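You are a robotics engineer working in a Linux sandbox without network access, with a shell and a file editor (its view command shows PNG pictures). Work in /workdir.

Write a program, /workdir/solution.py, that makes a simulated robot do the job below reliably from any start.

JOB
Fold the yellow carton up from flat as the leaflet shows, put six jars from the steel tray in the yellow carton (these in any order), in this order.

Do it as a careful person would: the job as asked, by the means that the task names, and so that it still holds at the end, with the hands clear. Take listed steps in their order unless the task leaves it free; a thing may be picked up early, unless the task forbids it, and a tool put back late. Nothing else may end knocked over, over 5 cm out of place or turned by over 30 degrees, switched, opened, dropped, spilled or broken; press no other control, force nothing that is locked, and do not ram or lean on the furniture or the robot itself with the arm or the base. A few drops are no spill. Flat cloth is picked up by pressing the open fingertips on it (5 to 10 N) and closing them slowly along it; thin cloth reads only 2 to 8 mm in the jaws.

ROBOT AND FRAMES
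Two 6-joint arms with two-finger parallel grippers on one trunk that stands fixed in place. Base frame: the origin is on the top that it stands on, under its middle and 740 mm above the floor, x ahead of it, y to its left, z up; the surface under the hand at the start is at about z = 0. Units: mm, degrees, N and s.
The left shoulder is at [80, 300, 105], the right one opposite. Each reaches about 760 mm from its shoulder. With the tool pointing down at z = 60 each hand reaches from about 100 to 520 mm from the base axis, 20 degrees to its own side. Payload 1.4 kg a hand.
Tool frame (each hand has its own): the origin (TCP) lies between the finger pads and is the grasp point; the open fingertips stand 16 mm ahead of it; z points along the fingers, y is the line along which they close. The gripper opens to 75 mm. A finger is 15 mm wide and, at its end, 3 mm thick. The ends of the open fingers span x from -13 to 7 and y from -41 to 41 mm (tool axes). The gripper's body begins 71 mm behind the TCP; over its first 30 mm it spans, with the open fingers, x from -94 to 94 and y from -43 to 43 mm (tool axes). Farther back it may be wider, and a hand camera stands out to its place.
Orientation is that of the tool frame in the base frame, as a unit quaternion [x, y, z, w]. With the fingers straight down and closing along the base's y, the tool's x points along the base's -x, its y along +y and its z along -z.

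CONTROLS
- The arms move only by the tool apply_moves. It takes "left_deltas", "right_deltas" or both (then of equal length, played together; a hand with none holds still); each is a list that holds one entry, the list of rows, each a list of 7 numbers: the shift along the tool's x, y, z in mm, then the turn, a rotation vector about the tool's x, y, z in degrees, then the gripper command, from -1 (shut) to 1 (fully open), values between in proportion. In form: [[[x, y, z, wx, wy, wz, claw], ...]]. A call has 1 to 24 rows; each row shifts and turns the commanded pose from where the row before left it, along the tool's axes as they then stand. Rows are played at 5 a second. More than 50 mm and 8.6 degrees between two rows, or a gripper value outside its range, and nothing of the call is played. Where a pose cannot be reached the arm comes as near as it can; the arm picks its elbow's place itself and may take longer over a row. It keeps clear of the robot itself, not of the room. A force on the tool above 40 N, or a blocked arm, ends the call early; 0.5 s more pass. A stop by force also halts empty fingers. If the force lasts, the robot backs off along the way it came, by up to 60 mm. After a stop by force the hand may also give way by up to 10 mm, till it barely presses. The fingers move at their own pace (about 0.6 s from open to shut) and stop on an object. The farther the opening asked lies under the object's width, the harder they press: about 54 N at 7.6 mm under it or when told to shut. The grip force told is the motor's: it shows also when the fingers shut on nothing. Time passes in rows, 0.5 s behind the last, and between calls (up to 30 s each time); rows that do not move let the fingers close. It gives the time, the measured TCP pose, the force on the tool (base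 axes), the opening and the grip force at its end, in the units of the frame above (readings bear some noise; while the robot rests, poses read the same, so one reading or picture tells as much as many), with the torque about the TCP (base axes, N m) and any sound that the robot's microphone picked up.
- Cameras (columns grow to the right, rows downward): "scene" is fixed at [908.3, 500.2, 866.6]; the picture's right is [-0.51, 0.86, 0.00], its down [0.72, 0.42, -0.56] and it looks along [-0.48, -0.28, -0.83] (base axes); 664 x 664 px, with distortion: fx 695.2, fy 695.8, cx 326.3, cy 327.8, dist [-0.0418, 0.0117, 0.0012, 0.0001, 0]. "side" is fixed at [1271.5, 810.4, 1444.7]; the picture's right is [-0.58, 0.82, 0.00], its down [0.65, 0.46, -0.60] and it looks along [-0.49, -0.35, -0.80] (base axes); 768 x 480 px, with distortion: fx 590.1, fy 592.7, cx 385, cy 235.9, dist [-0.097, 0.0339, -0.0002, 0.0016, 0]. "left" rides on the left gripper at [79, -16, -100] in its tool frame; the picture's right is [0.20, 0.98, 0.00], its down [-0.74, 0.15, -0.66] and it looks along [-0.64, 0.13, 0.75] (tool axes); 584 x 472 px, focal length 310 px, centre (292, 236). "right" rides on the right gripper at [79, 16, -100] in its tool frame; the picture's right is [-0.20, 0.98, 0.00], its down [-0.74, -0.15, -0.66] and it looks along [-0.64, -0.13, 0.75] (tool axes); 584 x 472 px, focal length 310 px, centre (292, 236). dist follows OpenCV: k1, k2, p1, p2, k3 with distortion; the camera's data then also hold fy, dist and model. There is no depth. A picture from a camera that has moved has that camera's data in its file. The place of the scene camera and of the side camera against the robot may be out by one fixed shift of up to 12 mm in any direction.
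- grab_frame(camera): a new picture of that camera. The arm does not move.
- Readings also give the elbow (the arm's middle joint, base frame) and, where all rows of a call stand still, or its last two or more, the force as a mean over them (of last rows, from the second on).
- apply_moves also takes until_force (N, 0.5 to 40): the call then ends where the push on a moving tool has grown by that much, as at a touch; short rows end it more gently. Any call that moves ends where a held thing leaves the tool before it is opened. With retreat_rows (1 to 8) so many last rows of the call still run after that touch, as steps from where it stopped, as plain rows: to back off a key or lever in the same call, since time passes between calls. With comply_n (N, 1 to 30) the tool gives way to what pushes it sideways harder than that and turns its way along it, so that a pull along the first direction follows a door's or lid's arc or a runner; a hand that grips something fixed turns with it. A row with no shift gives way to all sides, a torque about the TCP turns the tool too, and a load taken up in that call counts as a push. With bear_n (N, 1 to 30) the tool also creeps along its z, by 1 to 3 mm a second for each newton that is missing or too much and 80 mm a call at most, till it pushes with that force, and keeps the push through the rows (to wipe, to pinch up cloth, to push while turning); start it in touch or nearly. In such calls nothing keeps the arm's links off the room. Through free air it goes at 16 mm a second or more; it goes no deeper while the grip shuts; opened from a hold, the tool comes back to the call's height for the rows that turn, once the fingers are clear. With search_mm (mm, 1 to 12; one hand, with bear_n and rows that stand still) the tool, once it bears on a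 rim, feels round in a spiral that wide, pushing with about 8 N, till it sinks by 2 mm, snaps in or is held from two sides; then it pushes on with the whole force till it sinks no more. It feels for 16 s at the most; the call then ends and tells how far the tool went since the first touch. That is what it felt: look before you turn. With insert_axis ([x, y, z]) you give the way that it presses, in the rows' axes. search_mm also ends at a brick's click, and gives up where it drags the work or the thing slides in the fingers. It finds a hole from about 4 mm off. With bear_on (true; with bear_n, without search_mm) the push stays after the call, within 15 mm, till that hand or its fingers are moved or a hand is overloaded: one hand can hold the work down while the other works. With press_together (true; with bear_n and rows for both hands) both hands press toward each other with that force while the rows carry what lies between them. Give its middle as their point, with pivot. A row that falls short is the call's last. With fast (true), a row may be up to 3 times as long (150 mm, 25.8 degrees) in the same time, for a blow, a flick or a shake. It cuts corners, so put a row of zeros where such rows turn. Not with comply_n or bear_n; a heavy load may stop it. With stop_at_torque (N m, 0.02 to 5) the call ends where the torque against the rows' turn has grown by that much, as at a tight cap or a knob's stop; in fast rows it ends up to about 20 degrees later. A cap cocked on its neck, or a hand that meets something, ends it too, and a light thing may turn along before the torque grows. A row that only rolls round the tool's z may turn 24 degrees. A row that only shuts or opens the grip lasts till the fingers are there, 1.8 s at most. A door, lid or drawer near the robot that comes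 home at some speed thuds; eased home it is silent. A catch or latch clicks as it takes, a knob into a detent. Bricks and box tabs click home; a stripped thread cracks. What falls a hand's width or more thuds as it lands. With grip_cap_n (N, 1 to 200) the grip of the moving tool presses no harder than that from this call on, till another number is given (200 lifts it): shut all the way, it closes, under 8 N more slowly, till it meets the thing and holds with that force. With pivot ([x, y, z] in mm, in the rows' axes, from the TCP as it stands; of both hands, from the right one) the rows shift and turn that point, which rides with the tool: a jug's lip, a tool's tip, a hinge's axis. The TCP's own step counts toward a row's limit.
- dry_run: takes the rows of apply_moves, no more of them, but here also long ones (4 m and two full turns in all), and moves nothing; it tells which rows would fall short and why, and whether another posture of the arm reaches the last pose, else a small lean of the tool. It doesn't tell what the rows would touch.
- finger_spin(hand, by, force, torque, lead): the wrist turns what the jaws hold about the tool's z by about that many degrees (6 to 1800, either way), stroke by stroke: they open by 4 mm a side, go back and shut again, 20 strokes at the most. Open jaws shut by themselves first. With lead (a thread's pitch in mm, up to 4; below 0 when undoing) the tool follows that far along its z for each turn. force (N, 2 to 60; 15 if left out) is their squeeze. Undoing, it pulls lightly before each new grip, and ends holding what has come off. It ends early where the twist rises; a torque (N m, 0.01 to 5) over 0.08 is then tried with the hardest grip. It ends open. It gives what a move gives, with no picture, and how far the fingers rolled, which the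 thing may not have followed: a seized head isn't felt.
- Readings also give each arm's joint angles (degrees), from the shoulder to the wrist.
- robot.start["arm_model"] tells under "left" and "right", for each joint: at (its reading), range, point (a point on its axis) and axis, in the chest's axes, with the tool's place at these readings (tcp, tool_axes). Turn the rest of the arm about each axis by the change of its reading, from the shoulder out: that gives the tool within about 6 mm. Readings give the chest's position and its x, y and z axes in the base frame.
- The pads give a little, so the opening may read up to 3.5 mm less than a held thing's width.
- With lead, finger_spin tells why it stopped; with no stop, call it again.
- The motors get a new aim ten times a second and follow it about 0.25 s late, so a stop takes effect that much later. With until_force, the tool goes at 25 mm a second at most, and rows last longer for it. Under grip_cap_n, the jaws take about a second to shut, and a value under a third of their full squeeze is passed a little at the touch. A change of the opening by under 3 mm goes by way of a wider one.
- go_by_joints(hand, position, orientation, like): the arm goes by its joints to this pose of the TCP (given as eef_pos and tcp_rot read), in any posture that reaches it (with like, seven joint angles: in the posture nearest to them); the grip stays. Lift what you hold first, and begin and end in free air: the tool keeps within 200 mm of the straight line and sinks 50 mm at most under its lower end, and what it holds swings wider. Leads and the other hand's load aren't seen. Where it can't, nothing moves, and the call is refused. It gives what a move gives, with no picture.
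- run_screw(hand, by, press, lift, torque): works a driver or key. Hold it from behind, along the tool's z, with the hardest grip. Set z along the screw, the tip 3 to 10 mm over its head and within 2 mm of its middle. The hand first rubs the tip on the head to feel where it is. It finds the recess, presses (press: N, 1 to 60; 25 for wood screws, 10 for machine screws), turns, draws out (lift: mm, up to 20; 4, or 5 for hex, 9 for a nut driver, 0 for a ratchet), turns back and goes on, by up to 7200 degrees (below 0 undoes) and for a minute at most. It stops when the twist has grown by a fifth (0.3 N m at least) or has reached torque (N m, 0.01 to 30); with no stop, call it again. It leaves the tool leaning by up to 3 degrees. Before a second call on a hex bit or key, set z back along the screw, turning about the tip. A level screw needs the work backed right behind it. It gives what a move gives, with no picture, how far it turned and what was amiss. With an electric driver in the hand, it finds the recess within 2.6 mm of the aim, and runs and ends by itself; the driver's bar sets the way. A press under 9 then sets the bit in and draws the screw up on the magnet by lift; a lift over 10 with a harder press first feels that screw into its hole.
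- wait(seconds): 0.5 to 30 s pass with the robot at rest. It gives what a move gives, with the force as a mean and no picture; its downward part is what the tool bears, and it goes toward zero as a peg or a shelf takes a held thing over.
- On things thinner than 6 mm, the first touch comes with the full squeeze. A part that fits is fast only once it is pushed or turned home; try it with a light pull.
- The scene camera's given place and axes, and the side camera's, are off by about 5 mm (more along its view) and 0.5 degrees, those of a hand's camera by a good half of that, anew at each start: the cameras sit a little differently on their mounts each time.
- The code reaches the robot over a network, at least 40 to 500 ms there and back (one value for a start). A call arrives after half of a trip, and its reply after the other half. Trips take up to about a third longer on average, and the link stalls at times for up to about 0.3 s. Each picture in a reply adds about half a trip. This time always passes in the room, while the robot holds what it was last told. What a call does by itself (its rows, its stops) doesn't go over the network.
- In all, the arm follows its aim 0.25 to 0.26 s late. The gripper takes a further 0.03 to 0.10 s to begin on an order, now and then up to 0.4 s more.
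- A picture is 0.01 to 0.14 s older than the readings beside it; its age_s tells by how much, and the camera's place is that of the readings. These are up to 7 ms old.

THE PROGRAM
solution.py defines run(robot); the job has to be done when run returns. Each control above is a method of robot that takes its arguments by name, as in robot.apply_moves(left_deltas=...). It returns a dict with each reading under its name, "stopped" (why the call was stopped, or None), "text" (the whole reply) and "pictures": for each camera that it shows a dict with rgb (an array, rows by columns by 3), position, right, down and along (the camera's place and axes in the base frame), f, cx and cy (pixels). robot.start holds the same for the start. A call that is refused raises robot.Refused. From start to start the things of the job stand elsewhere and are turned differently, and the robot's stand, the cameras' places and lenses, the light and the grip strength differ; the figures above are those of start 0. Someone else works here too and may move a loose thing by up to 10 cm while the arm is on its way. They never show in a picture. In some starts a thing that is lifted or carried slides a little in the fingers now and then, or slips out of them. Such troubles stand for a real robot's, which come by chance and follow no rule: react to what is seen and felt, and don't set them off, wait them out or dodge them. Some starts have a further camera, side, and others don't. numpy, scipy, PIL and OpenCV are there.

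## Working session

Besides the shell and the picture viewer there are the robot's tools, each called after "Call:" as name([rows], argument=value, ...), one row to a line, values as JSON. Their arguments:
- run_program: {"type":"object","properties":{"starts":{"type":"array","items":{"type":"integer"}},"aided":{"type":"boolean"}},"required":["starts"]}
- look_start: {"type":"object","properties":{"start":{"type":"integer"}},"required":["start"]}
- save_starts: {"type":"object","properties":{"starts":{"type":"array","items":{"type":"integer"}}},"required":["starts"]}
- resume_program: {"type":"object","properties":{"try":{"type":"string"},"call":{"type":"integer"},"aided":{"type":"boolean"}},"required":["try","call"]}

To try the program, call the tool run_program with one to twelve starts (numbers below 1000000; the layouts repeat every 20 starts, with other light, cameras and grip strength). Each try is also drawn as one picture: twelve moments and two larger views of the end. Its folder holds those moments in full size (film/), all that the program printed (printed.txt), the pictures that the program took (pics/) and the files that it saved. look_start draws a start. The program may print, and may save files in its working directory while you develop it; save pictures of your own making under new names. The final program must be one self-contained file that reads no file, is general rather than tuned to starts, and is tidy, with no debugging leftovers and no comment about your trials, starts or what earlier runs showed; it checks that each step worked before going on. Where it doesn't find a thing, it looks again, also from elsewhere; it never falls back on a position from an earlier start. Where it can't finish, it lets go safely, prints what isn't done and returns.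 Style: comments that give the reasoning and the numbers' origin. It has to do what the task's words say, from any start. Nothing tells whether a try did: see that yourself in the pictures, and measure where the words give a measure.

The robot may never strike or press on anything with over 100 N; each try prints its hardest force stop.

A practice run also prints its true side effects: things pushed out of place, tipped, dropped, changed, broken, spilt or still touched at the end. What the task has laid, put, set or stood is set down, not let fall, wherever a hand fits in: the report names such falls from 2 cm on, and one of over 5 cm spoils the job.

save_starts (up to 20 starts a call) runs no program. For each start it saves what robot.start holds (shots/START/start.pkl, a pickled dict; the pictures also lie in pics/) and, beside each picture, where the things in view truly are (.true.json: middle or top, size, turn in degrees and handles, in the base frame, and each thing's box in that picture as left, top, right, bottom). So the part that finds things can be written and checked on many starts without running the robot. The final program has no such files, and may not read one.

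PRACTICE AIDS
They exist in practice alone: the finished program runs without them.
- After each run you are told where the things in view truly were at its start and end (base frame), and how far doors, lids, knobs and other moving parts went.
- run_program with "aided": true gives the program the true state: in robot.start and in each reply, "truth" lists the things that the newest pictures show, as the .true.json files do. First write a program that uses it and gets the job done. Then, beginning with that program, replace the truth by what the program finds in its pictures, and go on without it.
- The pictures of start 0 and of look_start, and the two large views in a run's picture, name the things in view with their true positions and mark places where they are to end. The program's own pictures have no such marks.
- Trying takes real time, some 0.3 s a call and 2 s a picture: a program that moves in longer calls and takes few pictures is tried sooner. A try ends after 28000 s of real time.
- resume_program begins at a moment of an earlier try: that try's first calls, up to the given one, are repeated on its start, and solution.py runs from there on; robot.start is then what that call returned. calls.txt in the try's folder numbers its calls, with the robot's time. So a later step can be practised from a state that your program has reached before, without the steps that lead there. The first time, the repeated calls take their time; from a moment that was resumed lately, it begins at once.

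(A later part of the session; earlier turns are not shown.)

```bash
cd /workdir && wc -l src/*.py && cat src/e_see.py
```

```text
   138 src/a_kin.py
   150 src/b_arm.py
   103 src/c_box.py
   177 src/d_plan.py
   508 src/e_see.py
   189 src/f_eyes.py
   553 src/g_fold.py
   344 src/h_jars.py
    12 src/i_main.py
  2174 total
# ---------------------------------------------------------------- pictures

# What the open fingers and the gripper hide in the hand camera's picture (pixels).
FINGERS = np.array([(207, 160), (10, 320), (45, 472), (490, 472), (545, 405), (480, 305), (390, 192), (366, 188),
                    (334, 290), (334, 358), (282, 358), (278, 382), (186, 378), (224, 195)])
JAR_RADIUS, JAR_TOP = 26.5, 104  # with its lid, standing on the tray


class View:
    """A picture, freed of the lens's distortion, and its camera. arm_q: the arm's joints as read then."""

    def __init__(self, picture, arm_q):
        self.q, self.on_hand = arm_q, "dist" not in picture
        self.given = np.array(picture["position"], float), np.column_stack([picture[k] for k in ("right", "down", "along")])
        self.place, self.axes = self.given
        self.focal = np.array([picture["f"], picture.get("fy", picture["f"])])
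        self.centre = np.array([picture["cx"], picture["cy"]])
        rgb = np.ascontiguousarray(picture["rgb"])
        if not self.on_hand:
            matrix = np.vstack([np.column_stack([np.diag(self.focal), self.centre]), Z])
            rgb = cv2.undistort(rgb, matrix, np.array(picture["dist"], float))
        self.rgb = cv2.GaussianBlur(rgb.astype(np.float32), (0, 0), 0.6)
        r, g, b = np.moveaxis(self.rgb, 2, 0)
        bright = self.rgb.max(2) + 15
        # Ratios of colours hardly change in shadow. The card reads about 0.7, what is in the jars 0.25 to 0.55,
        # the table and floor 0.1 at most.
        self.tint = (np.minimum(r, 1.2 * g) - b) / bright
        self.yellow = np.clip((self.tint - 0.38) / 0.2, -1, 1)
        self.red = (r - np.maximum(g, b)) / bright
        self.hue = (g - b) / (abs(r - np.minimum(g, b)) + 10)  # near 0.1 on the lids, 0.4 on orange
        least = np.interp(r, (225, 250), (0.22, 0.07))  # the lamp's glare turns a lid pale pink
        self.lid = np.clip(np.minimum((self.red - least) / 0.12, (0.29 - self.hue) / 0.1), -1, 1)
        self.light = np.log(r + g + b + 30)
        self.hidden = np.zeros(r.shape, np.uint8)
        if self.on_hand:
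            cv2.fillPoly(self.hidden, [FINGERS], 1)

    def mount(self, arm, error):
        """Puts the camera where it truly is. error: shift (mm) and turn (degrees) in its own axes."""
        place, axes = self.given
        self.place, self.axes = place + axes @ error[:3], axes @ from_rotvec(error[3:])
        if self.on_hand:
            (p, R), true = forward(self.q), arm.pose(self.q)
            self.place, self.axes = true.p + true.R @ R.T @ (self.place - p), true.R @ R.T @ self.axes
        return self

    def pixels(self, points):
        local = (points - self.place) @ self.axes
        return local[..., :2] / np.maximum(local[..., 2:], 1) * self.focal + self.centre

    def rays(self, pixels):
        flat = (pixels - self.centre) / self.focal
        return flat @ self.axes[:, :2].T + self.axes[:, 2]

    def ground(self, pixels, z=0):
        rays = self.rays(pixels)
        return self.place + rays * (z - self.place[2]) / rays[..., 2:]

    def sample(self, image, pixels):
        """The image's values at rows of pixels; NaN where they are hidden or out of the picture."""
        pixels = np.clip(pixels, -9, 9999).astype(np.float32)
        values = cv2.remap(image, pixels, None, cv2.INTER_LINEAR, borderMode=cv2.BORDER_REPLICATE)
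        values[cv2.remap(self.hidden, pixels, None, cv2.INTER_NEAREST, borderValue=1) > 0] = np.nan
        return values

    def from_above(self, image, xs, ys, z=0):
        """The image laid out on the plane at height z: a row for each x, a column for each y."""
        points = np.stack(np.broadcast_arrays(xs[:, None], ys, z), -1)
        ahead = (points - self.place) @ self.axes[:, 2] > 20
        return np.where(ahead, self.sample(image, self.pixels(points)), np.nan)

    def drop_floor(self, edge):
        """The floor beyond the table's edge is red too. Against it, a lid is half as bright again and 0.1 warmer in hue."""
        beyond = self.ground(np.moveaxis(np.indices(self.lid.shape)[::-1], 0, -1))[..., 1] - edge
        floor = (beyond > 0) & (beyond < 150) & (self.lid > 0)
        if floor.sum() > 4000:
            brighter = self.rgb[..., 0] / np.median(self.rgb[floor, 0]) - 1.2
            warmer = self.hue - np.median(self.hue[floor]) - 0.05
            self.lid = np.where(beyond > -15, np.minimum(self.lid, np.maximum(-1, 5 * brighter + 16 * warmer)), self.lid)
        return self

    def hide_rod(self, a, b, radius):
        ends = np.round(self.pixels(np.array([a, b]))).astype(int).tolist()
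        depth = min((a - self.place) @ self.axes[:, 2], (b - self.place) @ self.axes[:, 2])
        if depth > 60:
            cv2.line(self.hidden, *ends, 1, int(2 * radius * self.focal[0] / depth) + 1)

    def hide(self, arm, jars=(), leaflet=None):
        """Marks what the arm and the jars may cover, and the leaflet, whose drawings are yellow too."""
        p, R, points, _ = chain(self.q + arm.zero)
        p, points = p + arm.shift, points + arm.shift
        self.hide_rod(BASE + 30 * Z, points[1], 52)
        if not self.on_hand:
            body = p + R @ [-44, 0, -85]
            for a, b, radius in zip(points[1:5], [*points[2:5], body], (48, 48, 58, 52)):
                self.hide_rod(a, b, radius)
            self.hide_rod(body, p + R @ CAMERA, 22)
            for side in SIDES:
                self.hide_rod(p + R @ [-40, 45 * side, -70], p + R @ [-5, 38 * side, 8], 18)
            self.hide_rod(p + R @ [-40, -45, -70], p + R @ [-40, 45, -70], 36)
        for jar in jars:
            self.hide_rod(np.r_[jar, 20], np.r_[jar, JAR_TOP - 10], JAR_RADIUS + 7)
        if leaflet is not None and not self.on_hand:
            face = placed([[-215, 90, 10], [215, 90, 10], [215, -60, 270], [-215, -60, 270]], leaflet[None])[0]
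            cv2.fillPoly(self.hidden, [np.round(self.pixels(face)).astype(np.int32)], 1)
        return self


def settle(residuals, x, prior, sigma, scale):
    """Least squares that gives little weight to residuals far over scale, with a prior on each number."""
    r, step = residuals(x), np.zeros(len(x))
    J = np.column_stack([(residuals(x + 0.01 * way) - r) / 0.01 for way in np.eye(len(x))])
    for _ in range(6):
        weight = 0.15 / (scale ** 2 + (r + J @ step) ** 2)  # neighbouring points on an edge share their error
        step = -np.linalg.solve(J.T * weight @ J + np.diag(sigma ** -2.), J.T * weight @ r + (x - prior) / sigma ** 2)
    return x + step


def crossing(values, steps):
    """For each row, the step at which it best parts into positive before and negative after; else NaN."""
    k = np.minimum(np.cumsum(np.nan_to_num(values), 1).argmax(1), len(steps) - 2)
    before, after = values[np.arange(len(k)), k], values[np.arange(len(k)), k + 1]
    return np.where((before > 0) & (after < 0), steps[k] + (steps[1] - steps[0]) * before / (before - after + 1e-9), np.nan)


# ---------------------------------------------------------------- finding the carton

def faces(carton):
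    """The panels' corners (padded to five) and normals in the base frame."""
    corners, normals = zip(*carton.panels().values())
    corners = np.array([np.vstack([c, c[:5 - len(c)]]) for c in corners])
    return carton.world(corners), np.array(normals) @ rot(Z, carton.place[2]).T


def first_hit(view, pixels, corners, normals):
    """The depth at which each pixel's ray first meets the card; infinite where it passes by."""
    rays = view.rays(pixels)
    depth = np.einsum("pi,pi->p", corners[:, 0] - view.place, normals) / (rays @ normals.T + 1e-9)
    sides = np.cross(corners - view.place, np.roll(corners, -1, 1) - view.place)
    turns = np.einsum("ni,pki->npk", rays, sides)
    inside = (turns >= -1e-6).all(2) | (turns <= 1e-6).all(2)
    return np.where(inside & (depth > 0), depth, np.inf).min(1)


class Edges:
    """Points on the carton's visible edges, each matched to the place in a picture where that edge lies.
    Against the background that is where the yellow ends; card against card shows as a change of shade."""

    def __init__(self, view, carton, radius, shades=False):
        corners, normals = faces(carton)
        lengths = norm(np.roll(corners, -1, 1) - corners)
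        spots = np.array([(p, k, (i + 0.5) / n) for (p, k), length in np.ndenumerate(lengths)
                          for n in [int(length / 11 + 0.3)] for i in range(n)])
        self.view, self.panel, self.corner, self.share = view, spots[:, 0].astype(int), spots[:, 1].astype(int), spots[:, 2:]
        self.face = np.zeros((len(spots), 1))
        points = self.points(corners, normals)
        at = view.pixels(points)
        along = view.pixels(corners[self.panel, (self.corner + 1) % 5]) - at
        across = unit(along[:, ::-1] * [1, -1] + 1e-9)
        inward = view.pixels(corners.mean(1)[self.panel]) - at
        across *= -np.sign((across * inward).sum(1) + 1e-9)[:, None]
        depth = (points - view.place) @ view.axes[:, 2]
        seen = (depth > 40) & (first_hit(view, at, corners, normals) > depth - 5)
        free = [np.isinf(first_hit(view, at + far * across, corners, normals)) for far in (1.5, 3.5, radius)]
        outline = seen & np.all(free, 0)
        # Of the card's two faces, the one that stands farther out in the picture makes the outline.
        lean = ((view.pixels(points + normals[self.panel]) - at) * across).sum(1)
        self.face = (np.sign(lean) * outline * CARD / 2)[:, None]
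        at = view.pixels(self.points(corners, normals))
        steps = np.linspace(-radius, radius, int(min(4 * radius, 60)) + 1)
        lines = at[:, None] + steps[:, None] * across[:, None]
        yellow = view.sample(view.yellow, lines)
        offset = crossing(yellow, steps)
        outline &= np.isfinite(yellow[:, len(steps) // 2])
        self.good = outline & np.isfinite(offset)
        self.found, self.sought = self.good.sum(), outline.sum()
        self.weight = np.ones(len(at))
        if shades:
            slope = abs(np.gradient(view.sample(view.light, lines), steps, axis=1))
            k = np.nan_to_num(slope * np.exp(-(steps / radius) ** 2)).argmax(1)
            shaded = seen & ~np.any(free, 0) & (slope[np.arange(len(k)), k] > 0.08) & (yellow.min(1) > -0.5)
            offset[shaded], self.weight[shaded] = steps[k][shaded], 0.5
            self.good |= shaded
        self.across, self.target = across, at + np.nan_to_num(offset)[:, None] * across

    def points(self, corners, normals):
        a, b = corners[self.panel, self.corner], corners[self.panel, (self.corner + 1) % 5]
        return a + (b - a) * self.share + self.face * normals[self.panel]

    def residuals(self, corners, normals):
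        off = self.view.pixels(self.points(corners, normals)) - self.target
        return ((off * self.across).sum(1) * self.weight)[self.good]


SHRINK = 3  # the coarse search works on a picture this many times smaller


def silhouette(view, carton, shrink=1):
    image = np.zeros(np.array(view.hidden.shape) // shrink, np.uint8)
    for outline in (view.pixels(faces(carton)[0]) + 0.5) / shrink - 0.5:
        cv2.fillConvexPoly(image, np.round(outline * 16).astype(np.int32), 1, shift=4)
    return image


def coarse_place(view, carton, shift, turn):
    """The place within shift (mm) and turn (degrees) of the carton's at which it covers the most yellow."""
    evidence = view.yellow * (view.hidden == 0)
    evidence = cv2.resize(evidence, tuple(np.array(evidence.shape[::-1]) // SHRINK), interpolation=cv2.INTER_AREA)
    middle = view.pixels(carton.world([0, 0, 0]))
    pad = int(shift * view.focal[0] / norm(carton.world([0, 0, 0]) - view.place) / SHRINK) + 1
    evidence = np.pad(evidence, pad)
    best = []
    for yaw in carton.place[2] + np.arange(-turn, turn + 1, 6):
        image = silhouette(view, carton.moved([*carton.place[:2], yaw]), SHRINK)
        x, y, w, h = cv2.boundingRect(image)
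        scores = cv2.matchTemplate(evidence[y:y + h + 2 * pad, x:x + w + 2 * pad],
                                   image[y:y + h, x:x + w].astype(np.float32), cv2.TM_CCORR)
        # Where the arm hides much, many places score alike; then the nearest is meant.
        scores -= 0.3 * np.hypot(*(np.indices(scores.shape) - pad)) + 0.1 * abs(yaw - carton.place[2])
        _, score, _, at = cv2.minMaxLoc(scores)
        best.append((score, *view.ground(middle + (np.array(at) - pad) * SHRINK)[:2], yaw))
    return carton.moved(max(best)[1:])


def fit_carton(views, carton, loose=None, radii=(10, 5, 3)):
    """Refines the place, and the folds in loose (crease: how far off it may be), on the edges in these pictures.
    Also gives the share of the outline that the first of them confirms."""
    loose = loose or {}
    prior = x = np.r_[carton.place, [carton.folds[crease] for crease in loose]]
    sigma = np.array([30, 30, 10, *loose.values()], float)

    def model(x):
        return carton.moved(x[:3], zip(loose, x[3:]))

    def residuals(x):
        panels = faces(model(x))
        return np.concatenate([e.residuals(*panels) / (1 + e.view.on_hand) for e in edges])

    for radius in radii:  # the hand's camera shows things about twice as large
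        edges = [Edges(view, model(x), radius * (1 + view.on_hand), shades=bool(loose) and radius < 6) for view in views]
        x = settle(residuals, x, prior, sigma, radius / 5)
    edges = Edges(views[0], model(x), 2.5)
    return model(x), edges.found / max(edges.sought, 40)


def covered(view, carton):
    """How much more yellow than other things the carton's outline takes in (square mm)."""
    area = (view.focal[0] / norm(carton.world([0, 0, 0]) - view.place)) ** 2  # pixels to a square mm
    return view.yellow[(silhouette(view, carton) > 0) & (view.hidden == 0)].sum() / area


def likeliest(views, carton, options, shift):
    """Of the carton as expected and these other folds, the one that covers the most yellow; the expected folds
    win a near tie. A great flap that stands otherwise misleads about the place, so that is sought again within shift."""
    carton = fit_carton(views, carton, radii=(6, 3))[0]
    scored = []
    for folds in [{}] + options:
        other = carton.moved(folds=folds)
        if shift:
            other = fit_carton(views, coarse_place(views[0], other, shift, 6), radii=(6, 3))[0]
        change = max([abs(deg - carton.folds[crease]) for crease, deg in folds.items()], default=0)
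        scored.append((sum(covered(view, other) for view in views) - 4 * change, other))
    return max(scored, key=lambda entry: entry[0])[1]


def calibrate(arm, views, touches, blank):
    """The flat blank, seen from several postures and touched, is the calibration target: it gives the
    joints' zero errors, both cameras' errors, and the blank's own place. Priors are the task's figures."""
    prior = x = np.r_[np.zeros(21), blank.place]
    sigma = np.array([0.5, 2, 2, 4, 4, 4, 2, 2, 6, 3, 3, 3, 0.4, 0.4, 0.4, 12, 12, 12, 0.7, 0.7, 0.7, 50, 50, 20])

    def apply(x):
        arm.zero, arm.shift = x[:6], x[6:9]
        for view in views:
            view.mount(arm, x[9:15] if view.on_hand else x[15:21])
        return blank.moved(x[21:])

    def residuals(x):
        model = faces(apply(x))
        # The touch counts as much as a whole edge. The lowest corner of the shut tips is what touched.
        heights = [way.p[2] + (SHUT_TIPS @ way.R[2]).min() - CARD for way in map(arm.pose, touches)]
        return np.concatenate([e.residuals(*model) for e in edges] + [np.repeat(heights, 20) * 0.5])

    for radius in (60, 40, 20, 10, 5, 3, 3):
        carton = apply(x)
        edges = [Edges(view, carton, radius if view.on_hand else max(3, radius / 5)) for view in views]
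        x = settle(residuals, x, prior, sigma, radius / 6)
    carton = apply(x)
    edges = [Edges(view, carton, 8 if view.on_hand else 3) for view in views]
    return carton, x[9:15], x[15:21], min(e.found / max(e.sought, 1) for e in edges)


SHUT_TIPS = np.array([[x, y, TIP] for x in (-9, 3) for y in (-3, 3)], float)


# ---------------------------------------------------------------- finding the table's edge, the leaflet and the jars

def straight_edge(rises, xs, ys, slopes, length):
    """The stretch of that length along which the pictures change most: its two ends.
    rises: for each picture, from above, the change toward greater y."""
    rises = np.array(rises)
    rise = (np.nansum(rises, 0) / np.maximum(np.isfinite(rises).sum(0), 1)).astype(np.float32)
    step, best = ys[1] - ys[0], []
    count = int(length / (xs[1] - xs[0]))
    for slope in slopes:
        columns = np.arange(len(ys)) + slope * (xs[:, None] - xs.mean()) / step
        sheared = ndimage.map_coordinates(rise, np.broadcast_arrays(np.arange(len(xs))[:, None], columns), order=1)
        summed = np.cumsum(sheared, 0)
        scores = (summed[count:] - summed[:-count]) / count
        i, k = np.unravel_index(scores.argmax(), scores.shape)
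        best.append((scores[i, k], [[x, ys[k] + slope * (x - xs.mean())] for x in xs[[i, i + count]]]))
    return np.array(max(best)[1])


def find_table_edge(views):
    """The y at which the grey top ends and the red floor shows. Only from above the top is that the edge itself."""
    xs, ys = np.arange(100, 700, 6.), np.arange(280, 520, 1.)
    rises = [np.clip(view.from_above(view.red, xs, ys + 2.5) - view.from_above(view.red, xs, ys - 2.5), -0.3, 0.3)
             for view in views if view.on_hand]
    return straight_edge(rises, xs, ys, np.arange(-0.06, 0.061, 0.005), 580)[:, 1].mean()


def find_leaflet(views):
    """The place of the leaflet (420 x 193 mm), from its foot, where the table's grey gives way to paler card."""
    xs, ys = np.arange(0, 800, 6.), np.arange(-130, 110, 2.)
    rises = []
    for view in views:
        light = np.where((view.yellow > 0) | (view.lid > 0), np.nan, view.light)
        rises.append(np.clip(view.from_above(light, xs, ys - 4) - view.from_above(light, xs, ys + 4), -0.15, 0.15))
    a, b = straight_edge(rises, xs, ys, np.arange(-0.4, 0.41, 0.01), 420)
    yaw = angle(*(b - a)[::-1])
    return np.r_[(a + b) / 2 - 96 * (rot(Z, yaw) @ Y)[:2], yaw]


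LID_HEIGHT = 14


def fit_lid(view, middle, top):
    """Refines a lid's middle on its outline: far off that is the top's rim, near by the lower rim.
    Also gives the share of the outline that the picture confirms."""
    out = rot(Z, np.arange(0, 360, 10)) @ X
    for radius in (9, 5, 3):
        far = out[:, :2] @ (middle - view.place[:2]) > -JAR_RADIUS
        heights = np.where(far, top, top - LID_HEIGHT)[:, None] * Z
        steps = np.linspace(-radius, radius, 25)
        lines = np.r_[middle, 0] + heights[:, None] + (JAR_RADIUS + steps[:, None]) * out[:, None]
        offset = crossing(view.sample(view.lid, view.pixels(lines)), steps)
        good = np.isfinite(offset)
        middle = middle + settle(lambda x: out[good, :2] @ x - offset[good], np.zeros(2), 0, np.full(2, 20.), radius / 4)
    return middle, np.mean(abs(np.nan_to_num(offset, nan=9)) < 2.2)


def find_lids(view, top, low=(120, -150), high=(920, 380)):
    """The middles of the red lids whose tops are at that height, between the corners low and high."""
    xs, ys = (np.arange(a - 40, b + 40, 3.) for a, b in zip(low, high))
    red = np.nan_to_num(view.from_above(view.lid, xs, ys, top - LID_HEIGHT / 2)).astype(np.float32)
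    far = np.hypot(*np.mgrid[-14:15, -14:15]) * 3
    disc, ring = (cv2.filter2D(red, -1, mask / mask.sum()) for mask in (far < 22, (far > 33) & (far < 42)))
    score = np.where(disc > 0.3, disc - 0.6 * ring, 0)
    lids = []
    while score.max() > 0.7:
        i, k = np.unravel_index(score.argmax(), score.shape)
        middle, share = fit_lid(view, np.array([xs[i], ys[k]]), top)
        if share > 0.4 and all(norm(middle - other) > 40 for other in lids):
            lids.append(middle)
        score[np.hypot(xs[:, None] - xs[i], ys - ys[k]) < 30] = 0
    return np.reshape(lids, (-1, 2))


# Patches of a jar's surface, round its middle, with z toward the lid. A row gives a ring of them: its radius,
# z and width, and how far it faces up. The first four rings are the lid; the rest is what shows through the glass.
RINGS = np.array([(7, 50, 13, 90), (20, 50, 13, 90), (JAR_RADIUS, 46.5, 7, 0), (JAR_RADIUS, 39.5, 7, 0),
                  *((22, z, 13, 0) for z in range(24, -42, -13)), (12, -47, 22, -90)]).repeat(12, 0)
SPOKES = rot(Z, 30 * np.arange(len(RINGS))) @ X
PATCHES = RINGS[:, :1] * SPOKES + RINGS[:, 1:2] * Z
PATCH_AREAS = np.pi / 6 * RINGS[:, :1] * RINGS[:, 2:3] * (cos(RINGS[:, 3:]) * SPOKES + sin(RINGS[:, 3:]) * Z)
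ON_LID, ON_LABEL = RINGS[:, 1] > 35, abs(RINGS[:, 1] + 5) < 25


def jar_pose(lie):
    """A jar's middle and axes, for its lie or rows of them: x, y, and the heading and the rise of its lid end."""
    x, y, heading, rise = lie.T
    return np.stack([x, y, 3 + JAR_RADIUS * cos(rise) + 50 * abs(sin(rise))], -1), rot(Z, heading) @ rot(Y, 90 - rise)


def standing(jars):
    return np.c_[jars, np.tile((0, 90), (len(jars), 1))]


def claims(view, carton, lies):
    """What is known to cover each pixel: 1 a wall of the carton, 2 one of these jars, 3 its lid."""
    foot = carton.world(np.array([[1, 1, 0], [-1, 1, 0], [-1, -1, 0], [1, -1, 0], [1, 1, 0]]) * [HALF_U - 3, HALF_V, 0])
    foot = np.linspace(foot[:-1], foot[1:], 5, axis=1).reshape(-1, 3)  # in pieces, as some are behind the hand's camera
    jars = [middle + PATCHES * [1.2, 1.2, 1.08] @ R.T for middle, R in zip(*jar_pose(lies))]
    image = np.zeros(view.hidden.shape, np.float32)
    for kind, things in enumerate(([np.array([a, b, a + 60 * Z, b + 60 * Z]) for a, b in zip(foot, foot[1:])], jars,
                                   [np.vstack([jar[ON_LID], jar[ON_LID] + 0.1 * (jar[-1] - jar[0])]) for jar in jars]), 1):
        for points in things:
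            if ((points - view.place) @ view.axes[:, 2]).min() > 30:
                cv2.fillConvexPoly(image, cv2.convexHull(np.round(view.pixels(points)).astype(np.int32)), kind)
    return image


def likeness(view, lies, claimed):
    """For each lie, the area (square mm) of the jar that the picture confirms, less what it denies: of the lid and of
    the body. Then the area that is in view. Known things may hide the jar, and their colours do not count for it."""
    middles, R = jar_pose(lies)
    points, areas = middles[:, None] + PATCHES @ R.swapaxes(1, 2), PATCH_AREAS @ R.swapaxes(1, 2)
    pixels = view.pixels(points)
    tint, lid, claim = (view.sample(image, pixels) for image in (view.tint, view.lid, claimed))
    filled = np.minimum(np.clip((tint - 0.19) / 0.08, -1, 1), 0.3 - 0.7 * lid)
    filled = np.minimum(filled, np.maximum((0.62 - tint) / 0.06, np.where(ON_LABEL, 0.3, -0.7)))  # the label is as yellow as card
    votes = np.nan_to_num(np.where(ON_LID, lid, filled))
    seen = np.maximum(0, (areas * unit(view.place - points)).sum(-1)) * ((claim < 0.5) | ((votes > 0.3) & (claim < 1.5 + ON_LID)))
    return np.array([votes * seen @ ON_LID, votes * seen @ ~ON_LID, seen.sum(1)])


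def align(view, lies):
    """Far out the arm sags more than it reads. Lowers and turns the hand's camera till it shows these jars' lids best."""
    place, axes, sigma = view.place, view.axes, np.array([8, 1.5, 1.2])

    def misfit(x):
        view.place, view.axes = place - x[0] * Z, axes @ from_rotvec([*x[1:], 0])
        return 100 * ((x / sigma) ** 2).sum() - likeness(view, lies, 0 * view.tint)[0].sum()

    misfit(optimize.minimize(misfit, np.zeros(3), method="Nelder-Mead",
                             options=dict(initial_simplex=np.vstack([np.diag(sigma), -sigma / 2]), maxfev=90)).x)


def likeliest_lie(views, carton, others, spots, guess=None):
    """The lie of one more jar, round any of the spots, that these pictures bear out best, by a search that narrows in;
    None if they bear out none. A guess stands unless it is clearly beaten."""
    claimed = [claims(view, carton, others) for view in views]

    def shown(lies):  # the scene camera's place is known best
        return sum(likeness(view, lies, claim) * (1 if view.on_hand else 2) for view, claim in zip(views, claimed))

    def rating(lies):
        lid, body, _ = shown(lies)
        askew = np.minimum(abs(lies[:, 3]), 90 - lies[:, 3]) > 0  # that takes something to prop it up, and is rare
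        return (1.5 * lid + body) * (1 - 0.12 * askew) * (norm(lies[:, None, :2] - others[:, :2]).min(1, initial=99) > 40)

    if guess is not None:
        lid, body, area = shown(guess[None])[:, 0]
        DBG.append((guess[:2], round((lid + body) / area, 2)))
        if lid + body > 0.6 * area:
            return guess
    lies = np.c_[spots, np.zeros((len(spots), 2))]
    lies = lies[np.argsort(-np.maximum(*(shown(lies + turn)[1] for turn in ([0, 0, 45, 0], [0, 0, 135, 0]))))[:70]]
    turns = [(0, 0, 0, 90)] + [(0, 0, heading + rise / 2, rise) for heading in range(0, 360, 30) for rise in (0, 45)]
    lies, chance = (lies[:, None] + turns).reshape(-1, 4), np.random.default_rng(0)
    for spread in (12, 9, 6, 4, 2.5, 1.5, 0):
        best = lies[np.argsort(-rating(lies))[:20]]
        lies = np.vstack([best, best.repeat(20, 0) + chance.normal(0, spread, (400, 4)) * [1, 1, 1.3, 1.6]])
        lies[:, 3] = np.where(lies[:, 3] > 75, 90, lies[:, 3].clip(-60) * (abs(lies[:, 3]) > 7))
    lid, body, area = shown(best[:1])[:, 0]
    DBG.append((best[0], np.array([lid, body, area]), *([] if guess is None else [rating(np.array([best[0], guess]))])))
    if guess is not None and rating(guess[None])[0] > rating(best[:1])[0] * (0.5 if best[0, 3] == 90 else 0.85):
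        return guess
    return best[0] if lid > 400 and lid + body > max(3000, 0.3 * area) else None


def sort_out(views, carton, jars, table):
    """The lies of all the jars that the pictures show. jars: where the first of them shows lids at a standing jar's height."""
    lies, spots = standing(jars), np.mgrid[100:820:16, -60:400:16, 0:1].reshape(3, -1).T
    spots = spots[table.clearance(spots) > 10, :2]
    for view in views[1:]:
        align(view, lies)
    for _ in jars:
        lie = likeliest_lie(views, carton, lies[1:], spots[norm(spots - lies[0, :2]) < 120], lies[0])
        lies = lies[1:] if lie is None else np.vstack([lies[1:], lie])
    while len(lies) < 6 and (lie := likeliest_lie(views, carton, lies, spots)) is not None:
        lies = np.vstack([lies, lie])
    return lies


DBG = []
TRAY, RIM = np.array([140., 95]), 14  # half its length and width; its rim's height
TRAY_CORNERS = np.array([[1, 1, 0], [-1, 1, 0], [-1, -1, 0], [1, -1, 0]]) * np.r_[TRAY, 0]
TRAY_JARS = np.array([[u, v, 0] for u in (-87, 0, 87) for v in (-43.5, 43.5)])  # how the jars are set out on it


def find_tray(view, middle, yaws, shift, jars):
    """The place, within shift (mm) of middle, at which the tray's rim lies on the most edges."""
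    cell = 2.5
    xs, ys = (np.arange(-shift - 175, shift + 176, cell) + at for at in middle)
    slopes = np.nan_to_num(np.gradient(view.from_above(view.light, xs, ys, 3))).astype(np.float32)
    best = []
    for yaw in yaws:
        corners = (TRAY_CORNERS @ rot(Z, -yaw))[:, :2]
        score = 0
        for k in (0, 1):  # each pair of sides counts only the edges that run along it
            across = unit(corners[k + 1] - corners[k + 2])
            edges = np.minimum(abs(np.tensordot(across, slopes, 1)) / 0.12, 1).astype(np.float32)
            mask = np.zeros((141, 141), np.float32)
            for a, b in (corners[k:k + 2], -corners[k:k + 2]):
                cv2.line(mask, *np.round(np.array([a, b])[:, ::-1] / cell + 70).astype(int).tolist(), 1, 2)
            score = score + cv2.matchTemplate(edges, mask, cv2.TM_CCORR) / mask.sum()
        _, top, _, (k, i) = cv2.minMaxLoc(score)
        best.append((top, xs[i + 70], ys[k + 70], yaw))
    place = np.array(max(best)[1:])
    # The bright rim is hard to pin down; jars that stand where they were set out tell the place better.
    offsets = (jars[:, None] - placed(TRAY_JARS, place[None])[..., :2]).reshape(-1, 2)
    if (norm(offsets) < 25).sum() > 3:
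        place[:2] += np.median(offsets[norm(offsets) < 25], 0)
    return place
```

```bash
cd /workdir && cat src/f_eyes.py
```

```text
# ---------------------------------------------------------------- what is known of the scene

# Postures (joint angles) from which the hand camera sees the blank, the table's edge and the leaflet.
# They differ widely in every joint, so that each joint's zero error shows.
SURVEY = np.array([[-18, 17, 100, 82, 41, 48], [-27, 5, 96, 79, 48, 103], [-25, -5, 80, 80, 50, 90],
                   [-12, -36, 124, 82, 53, 79], [10, -40, 110, 84, 90, 0], [40, 1, 106, 82, 105, -9]], float)
ASIDE = np.array([[-60, -36, 124, 82, 90, 0], [10, -40, 110, 84, 90, 0]], float)  # out of the scene camera's way
END = ("outer", "top", "inner")
# What an end may look like: flat, lifted, sprung back from a roll, half rolled, tucked in.
END_STATES = [(0, 0, 0), (25, 0, 0), (50, 0, 0), (70, 0, 0), (0, 35, 0), (25, 25, 0), (45, 12, 12), (46, 30, 8),
              (40, 15, 40), (48, 50, 10), (50, 52, 30), (52, 42, 62), (75, 70, 50), (90, 80, 100)]


def fold_options(creases):
    """The other ways in which these creases may have been left."""
    if creases[0][0] == "outer":
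        return [dict(zip(creases, state)) for state in END_STATES]
    return [{creases[0]: deg} for deg in range(-50 if creases[0][0] == "ear" else 0, 111, 10)]


def end_creases(side):
    return [(name, side) for name in END]


def fallen_block(lie):
    return Block(lie[:3], (50 * cos(lie[3]) + JAR_RADIUS * abs(sin(lie[3])), JAR_RADIUS), 0, 2 * jar_pose(lie)[0][2])


class Eyes:
    """Keeps track of the carton, the jars, the tray, the leaflet and the table's edge."""

    def __init__(self, arm):
        self.arm = arm
        self.errors = {"left": np.zeros(6), "scene": np.zeros(6)}
        self.jars, self.fallen, self.leaflet, self.edge = np.zeros((0, 2)), [], None, np.inf

    def snap(self, camera="scene"):
        picture = self.arm.robot.grab_frame(camera=camera)["pictures"][camera]
        return View(picture, self.arm.q).mount(self.arm, self.errors[camera]).drop_floor(self.edge)

    def masked(self, view):
        return view.hide(self.arm, self.jars, self.leaflet)

    def go(self, joints):
        way = self.arm.pose(joints).but(gap=75)
        self.arm.play(self.arm.route(way, 130) + [way])

    def find_blank(self, view):
        self.jars = find_lids(view, JAR_TOP)
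        blank = coarse_place(self.masked(view), Carton(320, 200, 0), 160, 84)
        return fit_carton([view], coarse_place(view, blank, 40, 6))[0]

    def touch(self, blank):
        """The joints' readings with the shut fingertips resting on the blank."""
        arm = self.arm
        down = at_tip(blank.world([0, 0, CARD]), tool(-Z, Y), 0)
        down = arm.eased(down)
        up = arm.eased(down.but(35 * Z))
        arm.play(arm.route(up, 40) + arm.line(up, down.but(force=-8 * Z), 12) + [down.but(force=-8 * Z)])
        for deeper in (8, 16):
            if arm.now.p[2] < arm.aim.p[2] + 7:  # nothing holds the hand back yet
                arm.play([down.but(-deeper * Z, force=-8 * Z)] * 2)
        joints = arm.q
        arm.play([up])
        return joints

    def survey(self):
        """Finds everything, and the errors of the arm and the cameras."""
        arm = self.arm
        for needed in (0.72, 0.72, 0.6, 0.5):  # less of the outline is confirmed if somebody moves the blank meanwhile
            views = [self.snap()]
            touches = [self.touch(self.find_blank(views[0]))]
            for k, joints in enumerate(SURVEY):
                self.go(joints)
                views.append(self.masked(self.snap("left")))
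                if k in (3, 5):
                    views.append(self.snap())
                    blank = self.find_blank(views[-1])
            self.carton, self.errors["left"], self.errors["scene"], share = calibrate(arm, views, touches, blank)
            if share > needed:
                break
            arm.zero, arm.shift, self.errors = np.zeros(6), np.zeros(3), dict.fromkeys(self.errors, np.zeros(6))
        else:
            raise Trouble("the flat carton was not found")
        self.edge, self.leaflet = find_table_edge(views), find_leaflet(views)
        self.look(self.carton)
        if not len(self.jars):
            raise Trouble("the jars were not found")
        self.tray = find_tray(self.view, np.median(self.jars, 0), np.arange(0, 180, 3), 100, self.jars)

    def table(self, tray=True, but=None):
        """The things to keep clear of, without the jar that stands at `but`."""
        blocks = [POLE, Block(self.leaflet, (220, 96), lean=0.5, height=270)] + [Block(self.tray, TRAY, 0, RIM)] * tray
        jars = [Block([*jar, 0], rounding=JAR_RADIUS, height=JAR_TOP) for jar in self.jars] + [*map(fallen_block, self.fallen)]
        return Table(self.edge, blocks + [jar for jar in jars if but is None or norm(jar.place[:2] - but) > 20])

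    def match(self, guess, creases=(), more=()):
        """The carton in a new picture (and any more), and the share of its outline that the picture confirms."""
        view = self.view = self.snap()
        self.jars = find_lids(view, JAR_TOP)
        carton, views = coarse_place(self.masked(view), guess, 130, 36), [view, *more]
        if creases:
            carton = likeliest(views, carton, fold_options(creases), 45 * (len(creases) > 1))
        loose = {crease: 4 for crease, deg in carton.folds.items() if abs(deg) > 5}
        return fit_carton(views, carton, {**loose, **dict.fromkeys(creases, 10)})

    def peer(self, carton, side):
        """A picture of an end from over the carton's floor; the scene camera may see that end edge-on."""
        arm = self.arm
        way = arm.eased(carton.ways([Way([side * 80, 0, 165], tool(0.2 * side * X - Z, side * Y), 75)])[0])
        arm.play(arm.route(way, 135) + [way])
        view = self.masked(self.snap("left"))
        self.go(ASIDE[0])
        return view

    def sees_lid(self, jar):
        """Whether the hand's camera shows a standing jar there. It goes by the lid's side; the glossy top mirrors the hand."""
        view, heights = self.snap("left"), np.arange(JAR_TOP + 10, JAR_TOP - 40, -2.)
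        facing = rot(Z, angle(*(view.place[:2] - jar)[::-1]) + np.arange(-55, 56, 10)) @ X
        side = np.r_[jar, 0] + JAR_RADIUS * facing + heights[:, None, None] * Z
        red = np.nan_to_num(view.sample(view.lid, view.pixels(side))).mean(1)
        # Far out the arm sags more than it reads, so the lid's lower rim seems some 6 mm higher.
        return red.max() > 0.55 and abs(crossing(red[None], heights)[0] - (JAR_TOP - LID_HEIGHT + 6)) < 11

    def peek(self, spot, roll=0):
        """A picture of that spot from over the jars, in the part of the hand camera's view that the fingers leave free."""
        arm, out = self.arm, unit(np.r_[spot, 0] - BASE)
        lean = np.interp(radius(spot), (300, 650), (8, 35))
        R = tool(out * sin(lean) - Z * cos(lean), rot(Z, roll) @ np.cross(Z, out))
        sight = R @ unit([-0.3, 0.06, 1.05])
        way = arm.eased(Way(np.r_[spot, 30] - R @ CAMERA + sight * (160 + (R @ CAMERA)[2]) / sight[2], R, 75))
        if self.table().hand_room(way.p, way.R) > 15:
            arm.play(arm.route(way, 130) + [way] * 2)
        return self.snap("left")

    def search(self):
        """Looks the table over with the hand's camera too. The scene camera alone may miss a jar,
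        or take the lid of a fallen one for that of a standing one farther off."""
        ends = self.carton.place[:2], self.tray[:2]
        views = [self.view] + [self.peek(BASE[:2] + far * unit(np.average(ends, 0, (1 - share, share)) - BASE[:2]))
                               for far, share in zip((640, 530, 420, 310, 210), (1, 1, 0.5, 0, 0))]
        lids = []
        for lid in np.vstack([find_lids(view, JAR_TOP) for view in views]):
            standing = np.r_[lid, 0, 90][None]
            shown = sum(likeness(view, standing)[0][0] * (1 if view.on_hand else 0.3) for view in views)
            if shown > 0 and all(norm(lid - other) > 40 for _, other in lids):
                lids.append((shown, lid))
        self.jars = np.reshape([lid for _, lid in sorted(lids, key=lambda entry: -entry[0])[:6]], (-1, 2))
        self.fallen, spots = [], np.mgrid[100:780:16, 0:400:16].reshape(2, -1).T
        for view in views:
            view.hidden[:] *= view.on_hand
            self.masked(view)
        while len(self.jars) + len(self.fallen) < 6:
            clear = spots[self.table(False).clearance(np.c_[spots, np.full(len(spots), 30)]) > 10]
            lie = find_fallen(views, clear)
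            if lie is not None:  # two closer looks, from its sides
                views += [self.masked(self.peek(lie[:2], roll)) for roll in (-70, 70)]
                lie = find_fallen(views, clear[norm(clear - lie[:2]) < 60])
            if lie is None:
                break
            self.fallen.append(lie)
            middle, R = jar_pose(lie)
            for view in views:
                view.hide_rod(middle - 35 * R[:, 2], middle + 40 * R[:, 2], JAR_RADIUS + 5)

    def look(self, guess, creases=(), more=()):
        """Finds the carton again after a step that should have left it as guessed, but may have left these
        creases otherwise. Where the picture does not bear that out, the arm steps aside for another."""
        seen = [self.match(guess, creases, more)]
        for joints in ASIDE:
            if seen[-1][1] < 0.75:
                self.go(joints)
                seen.append(self.match(guess, creases, more))
        self.carton, share = max(seen, key=lambda result: result[1])
        if share < 0.5:
            raise Trouble("the carton is not to be made out")

    def in_place(self):
        """Whether the carton still lies where it was seen."""
        carton, share = self.match(self.carton)
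        moved = share > 0.6 and apart(carton.place, self.carton.place, 130) > 9
        if moved:
            self.carton = carton
        return not moved

    def confirm(self):
        if not self.in_place():
            raise Trouble("the carton has been moved")
```

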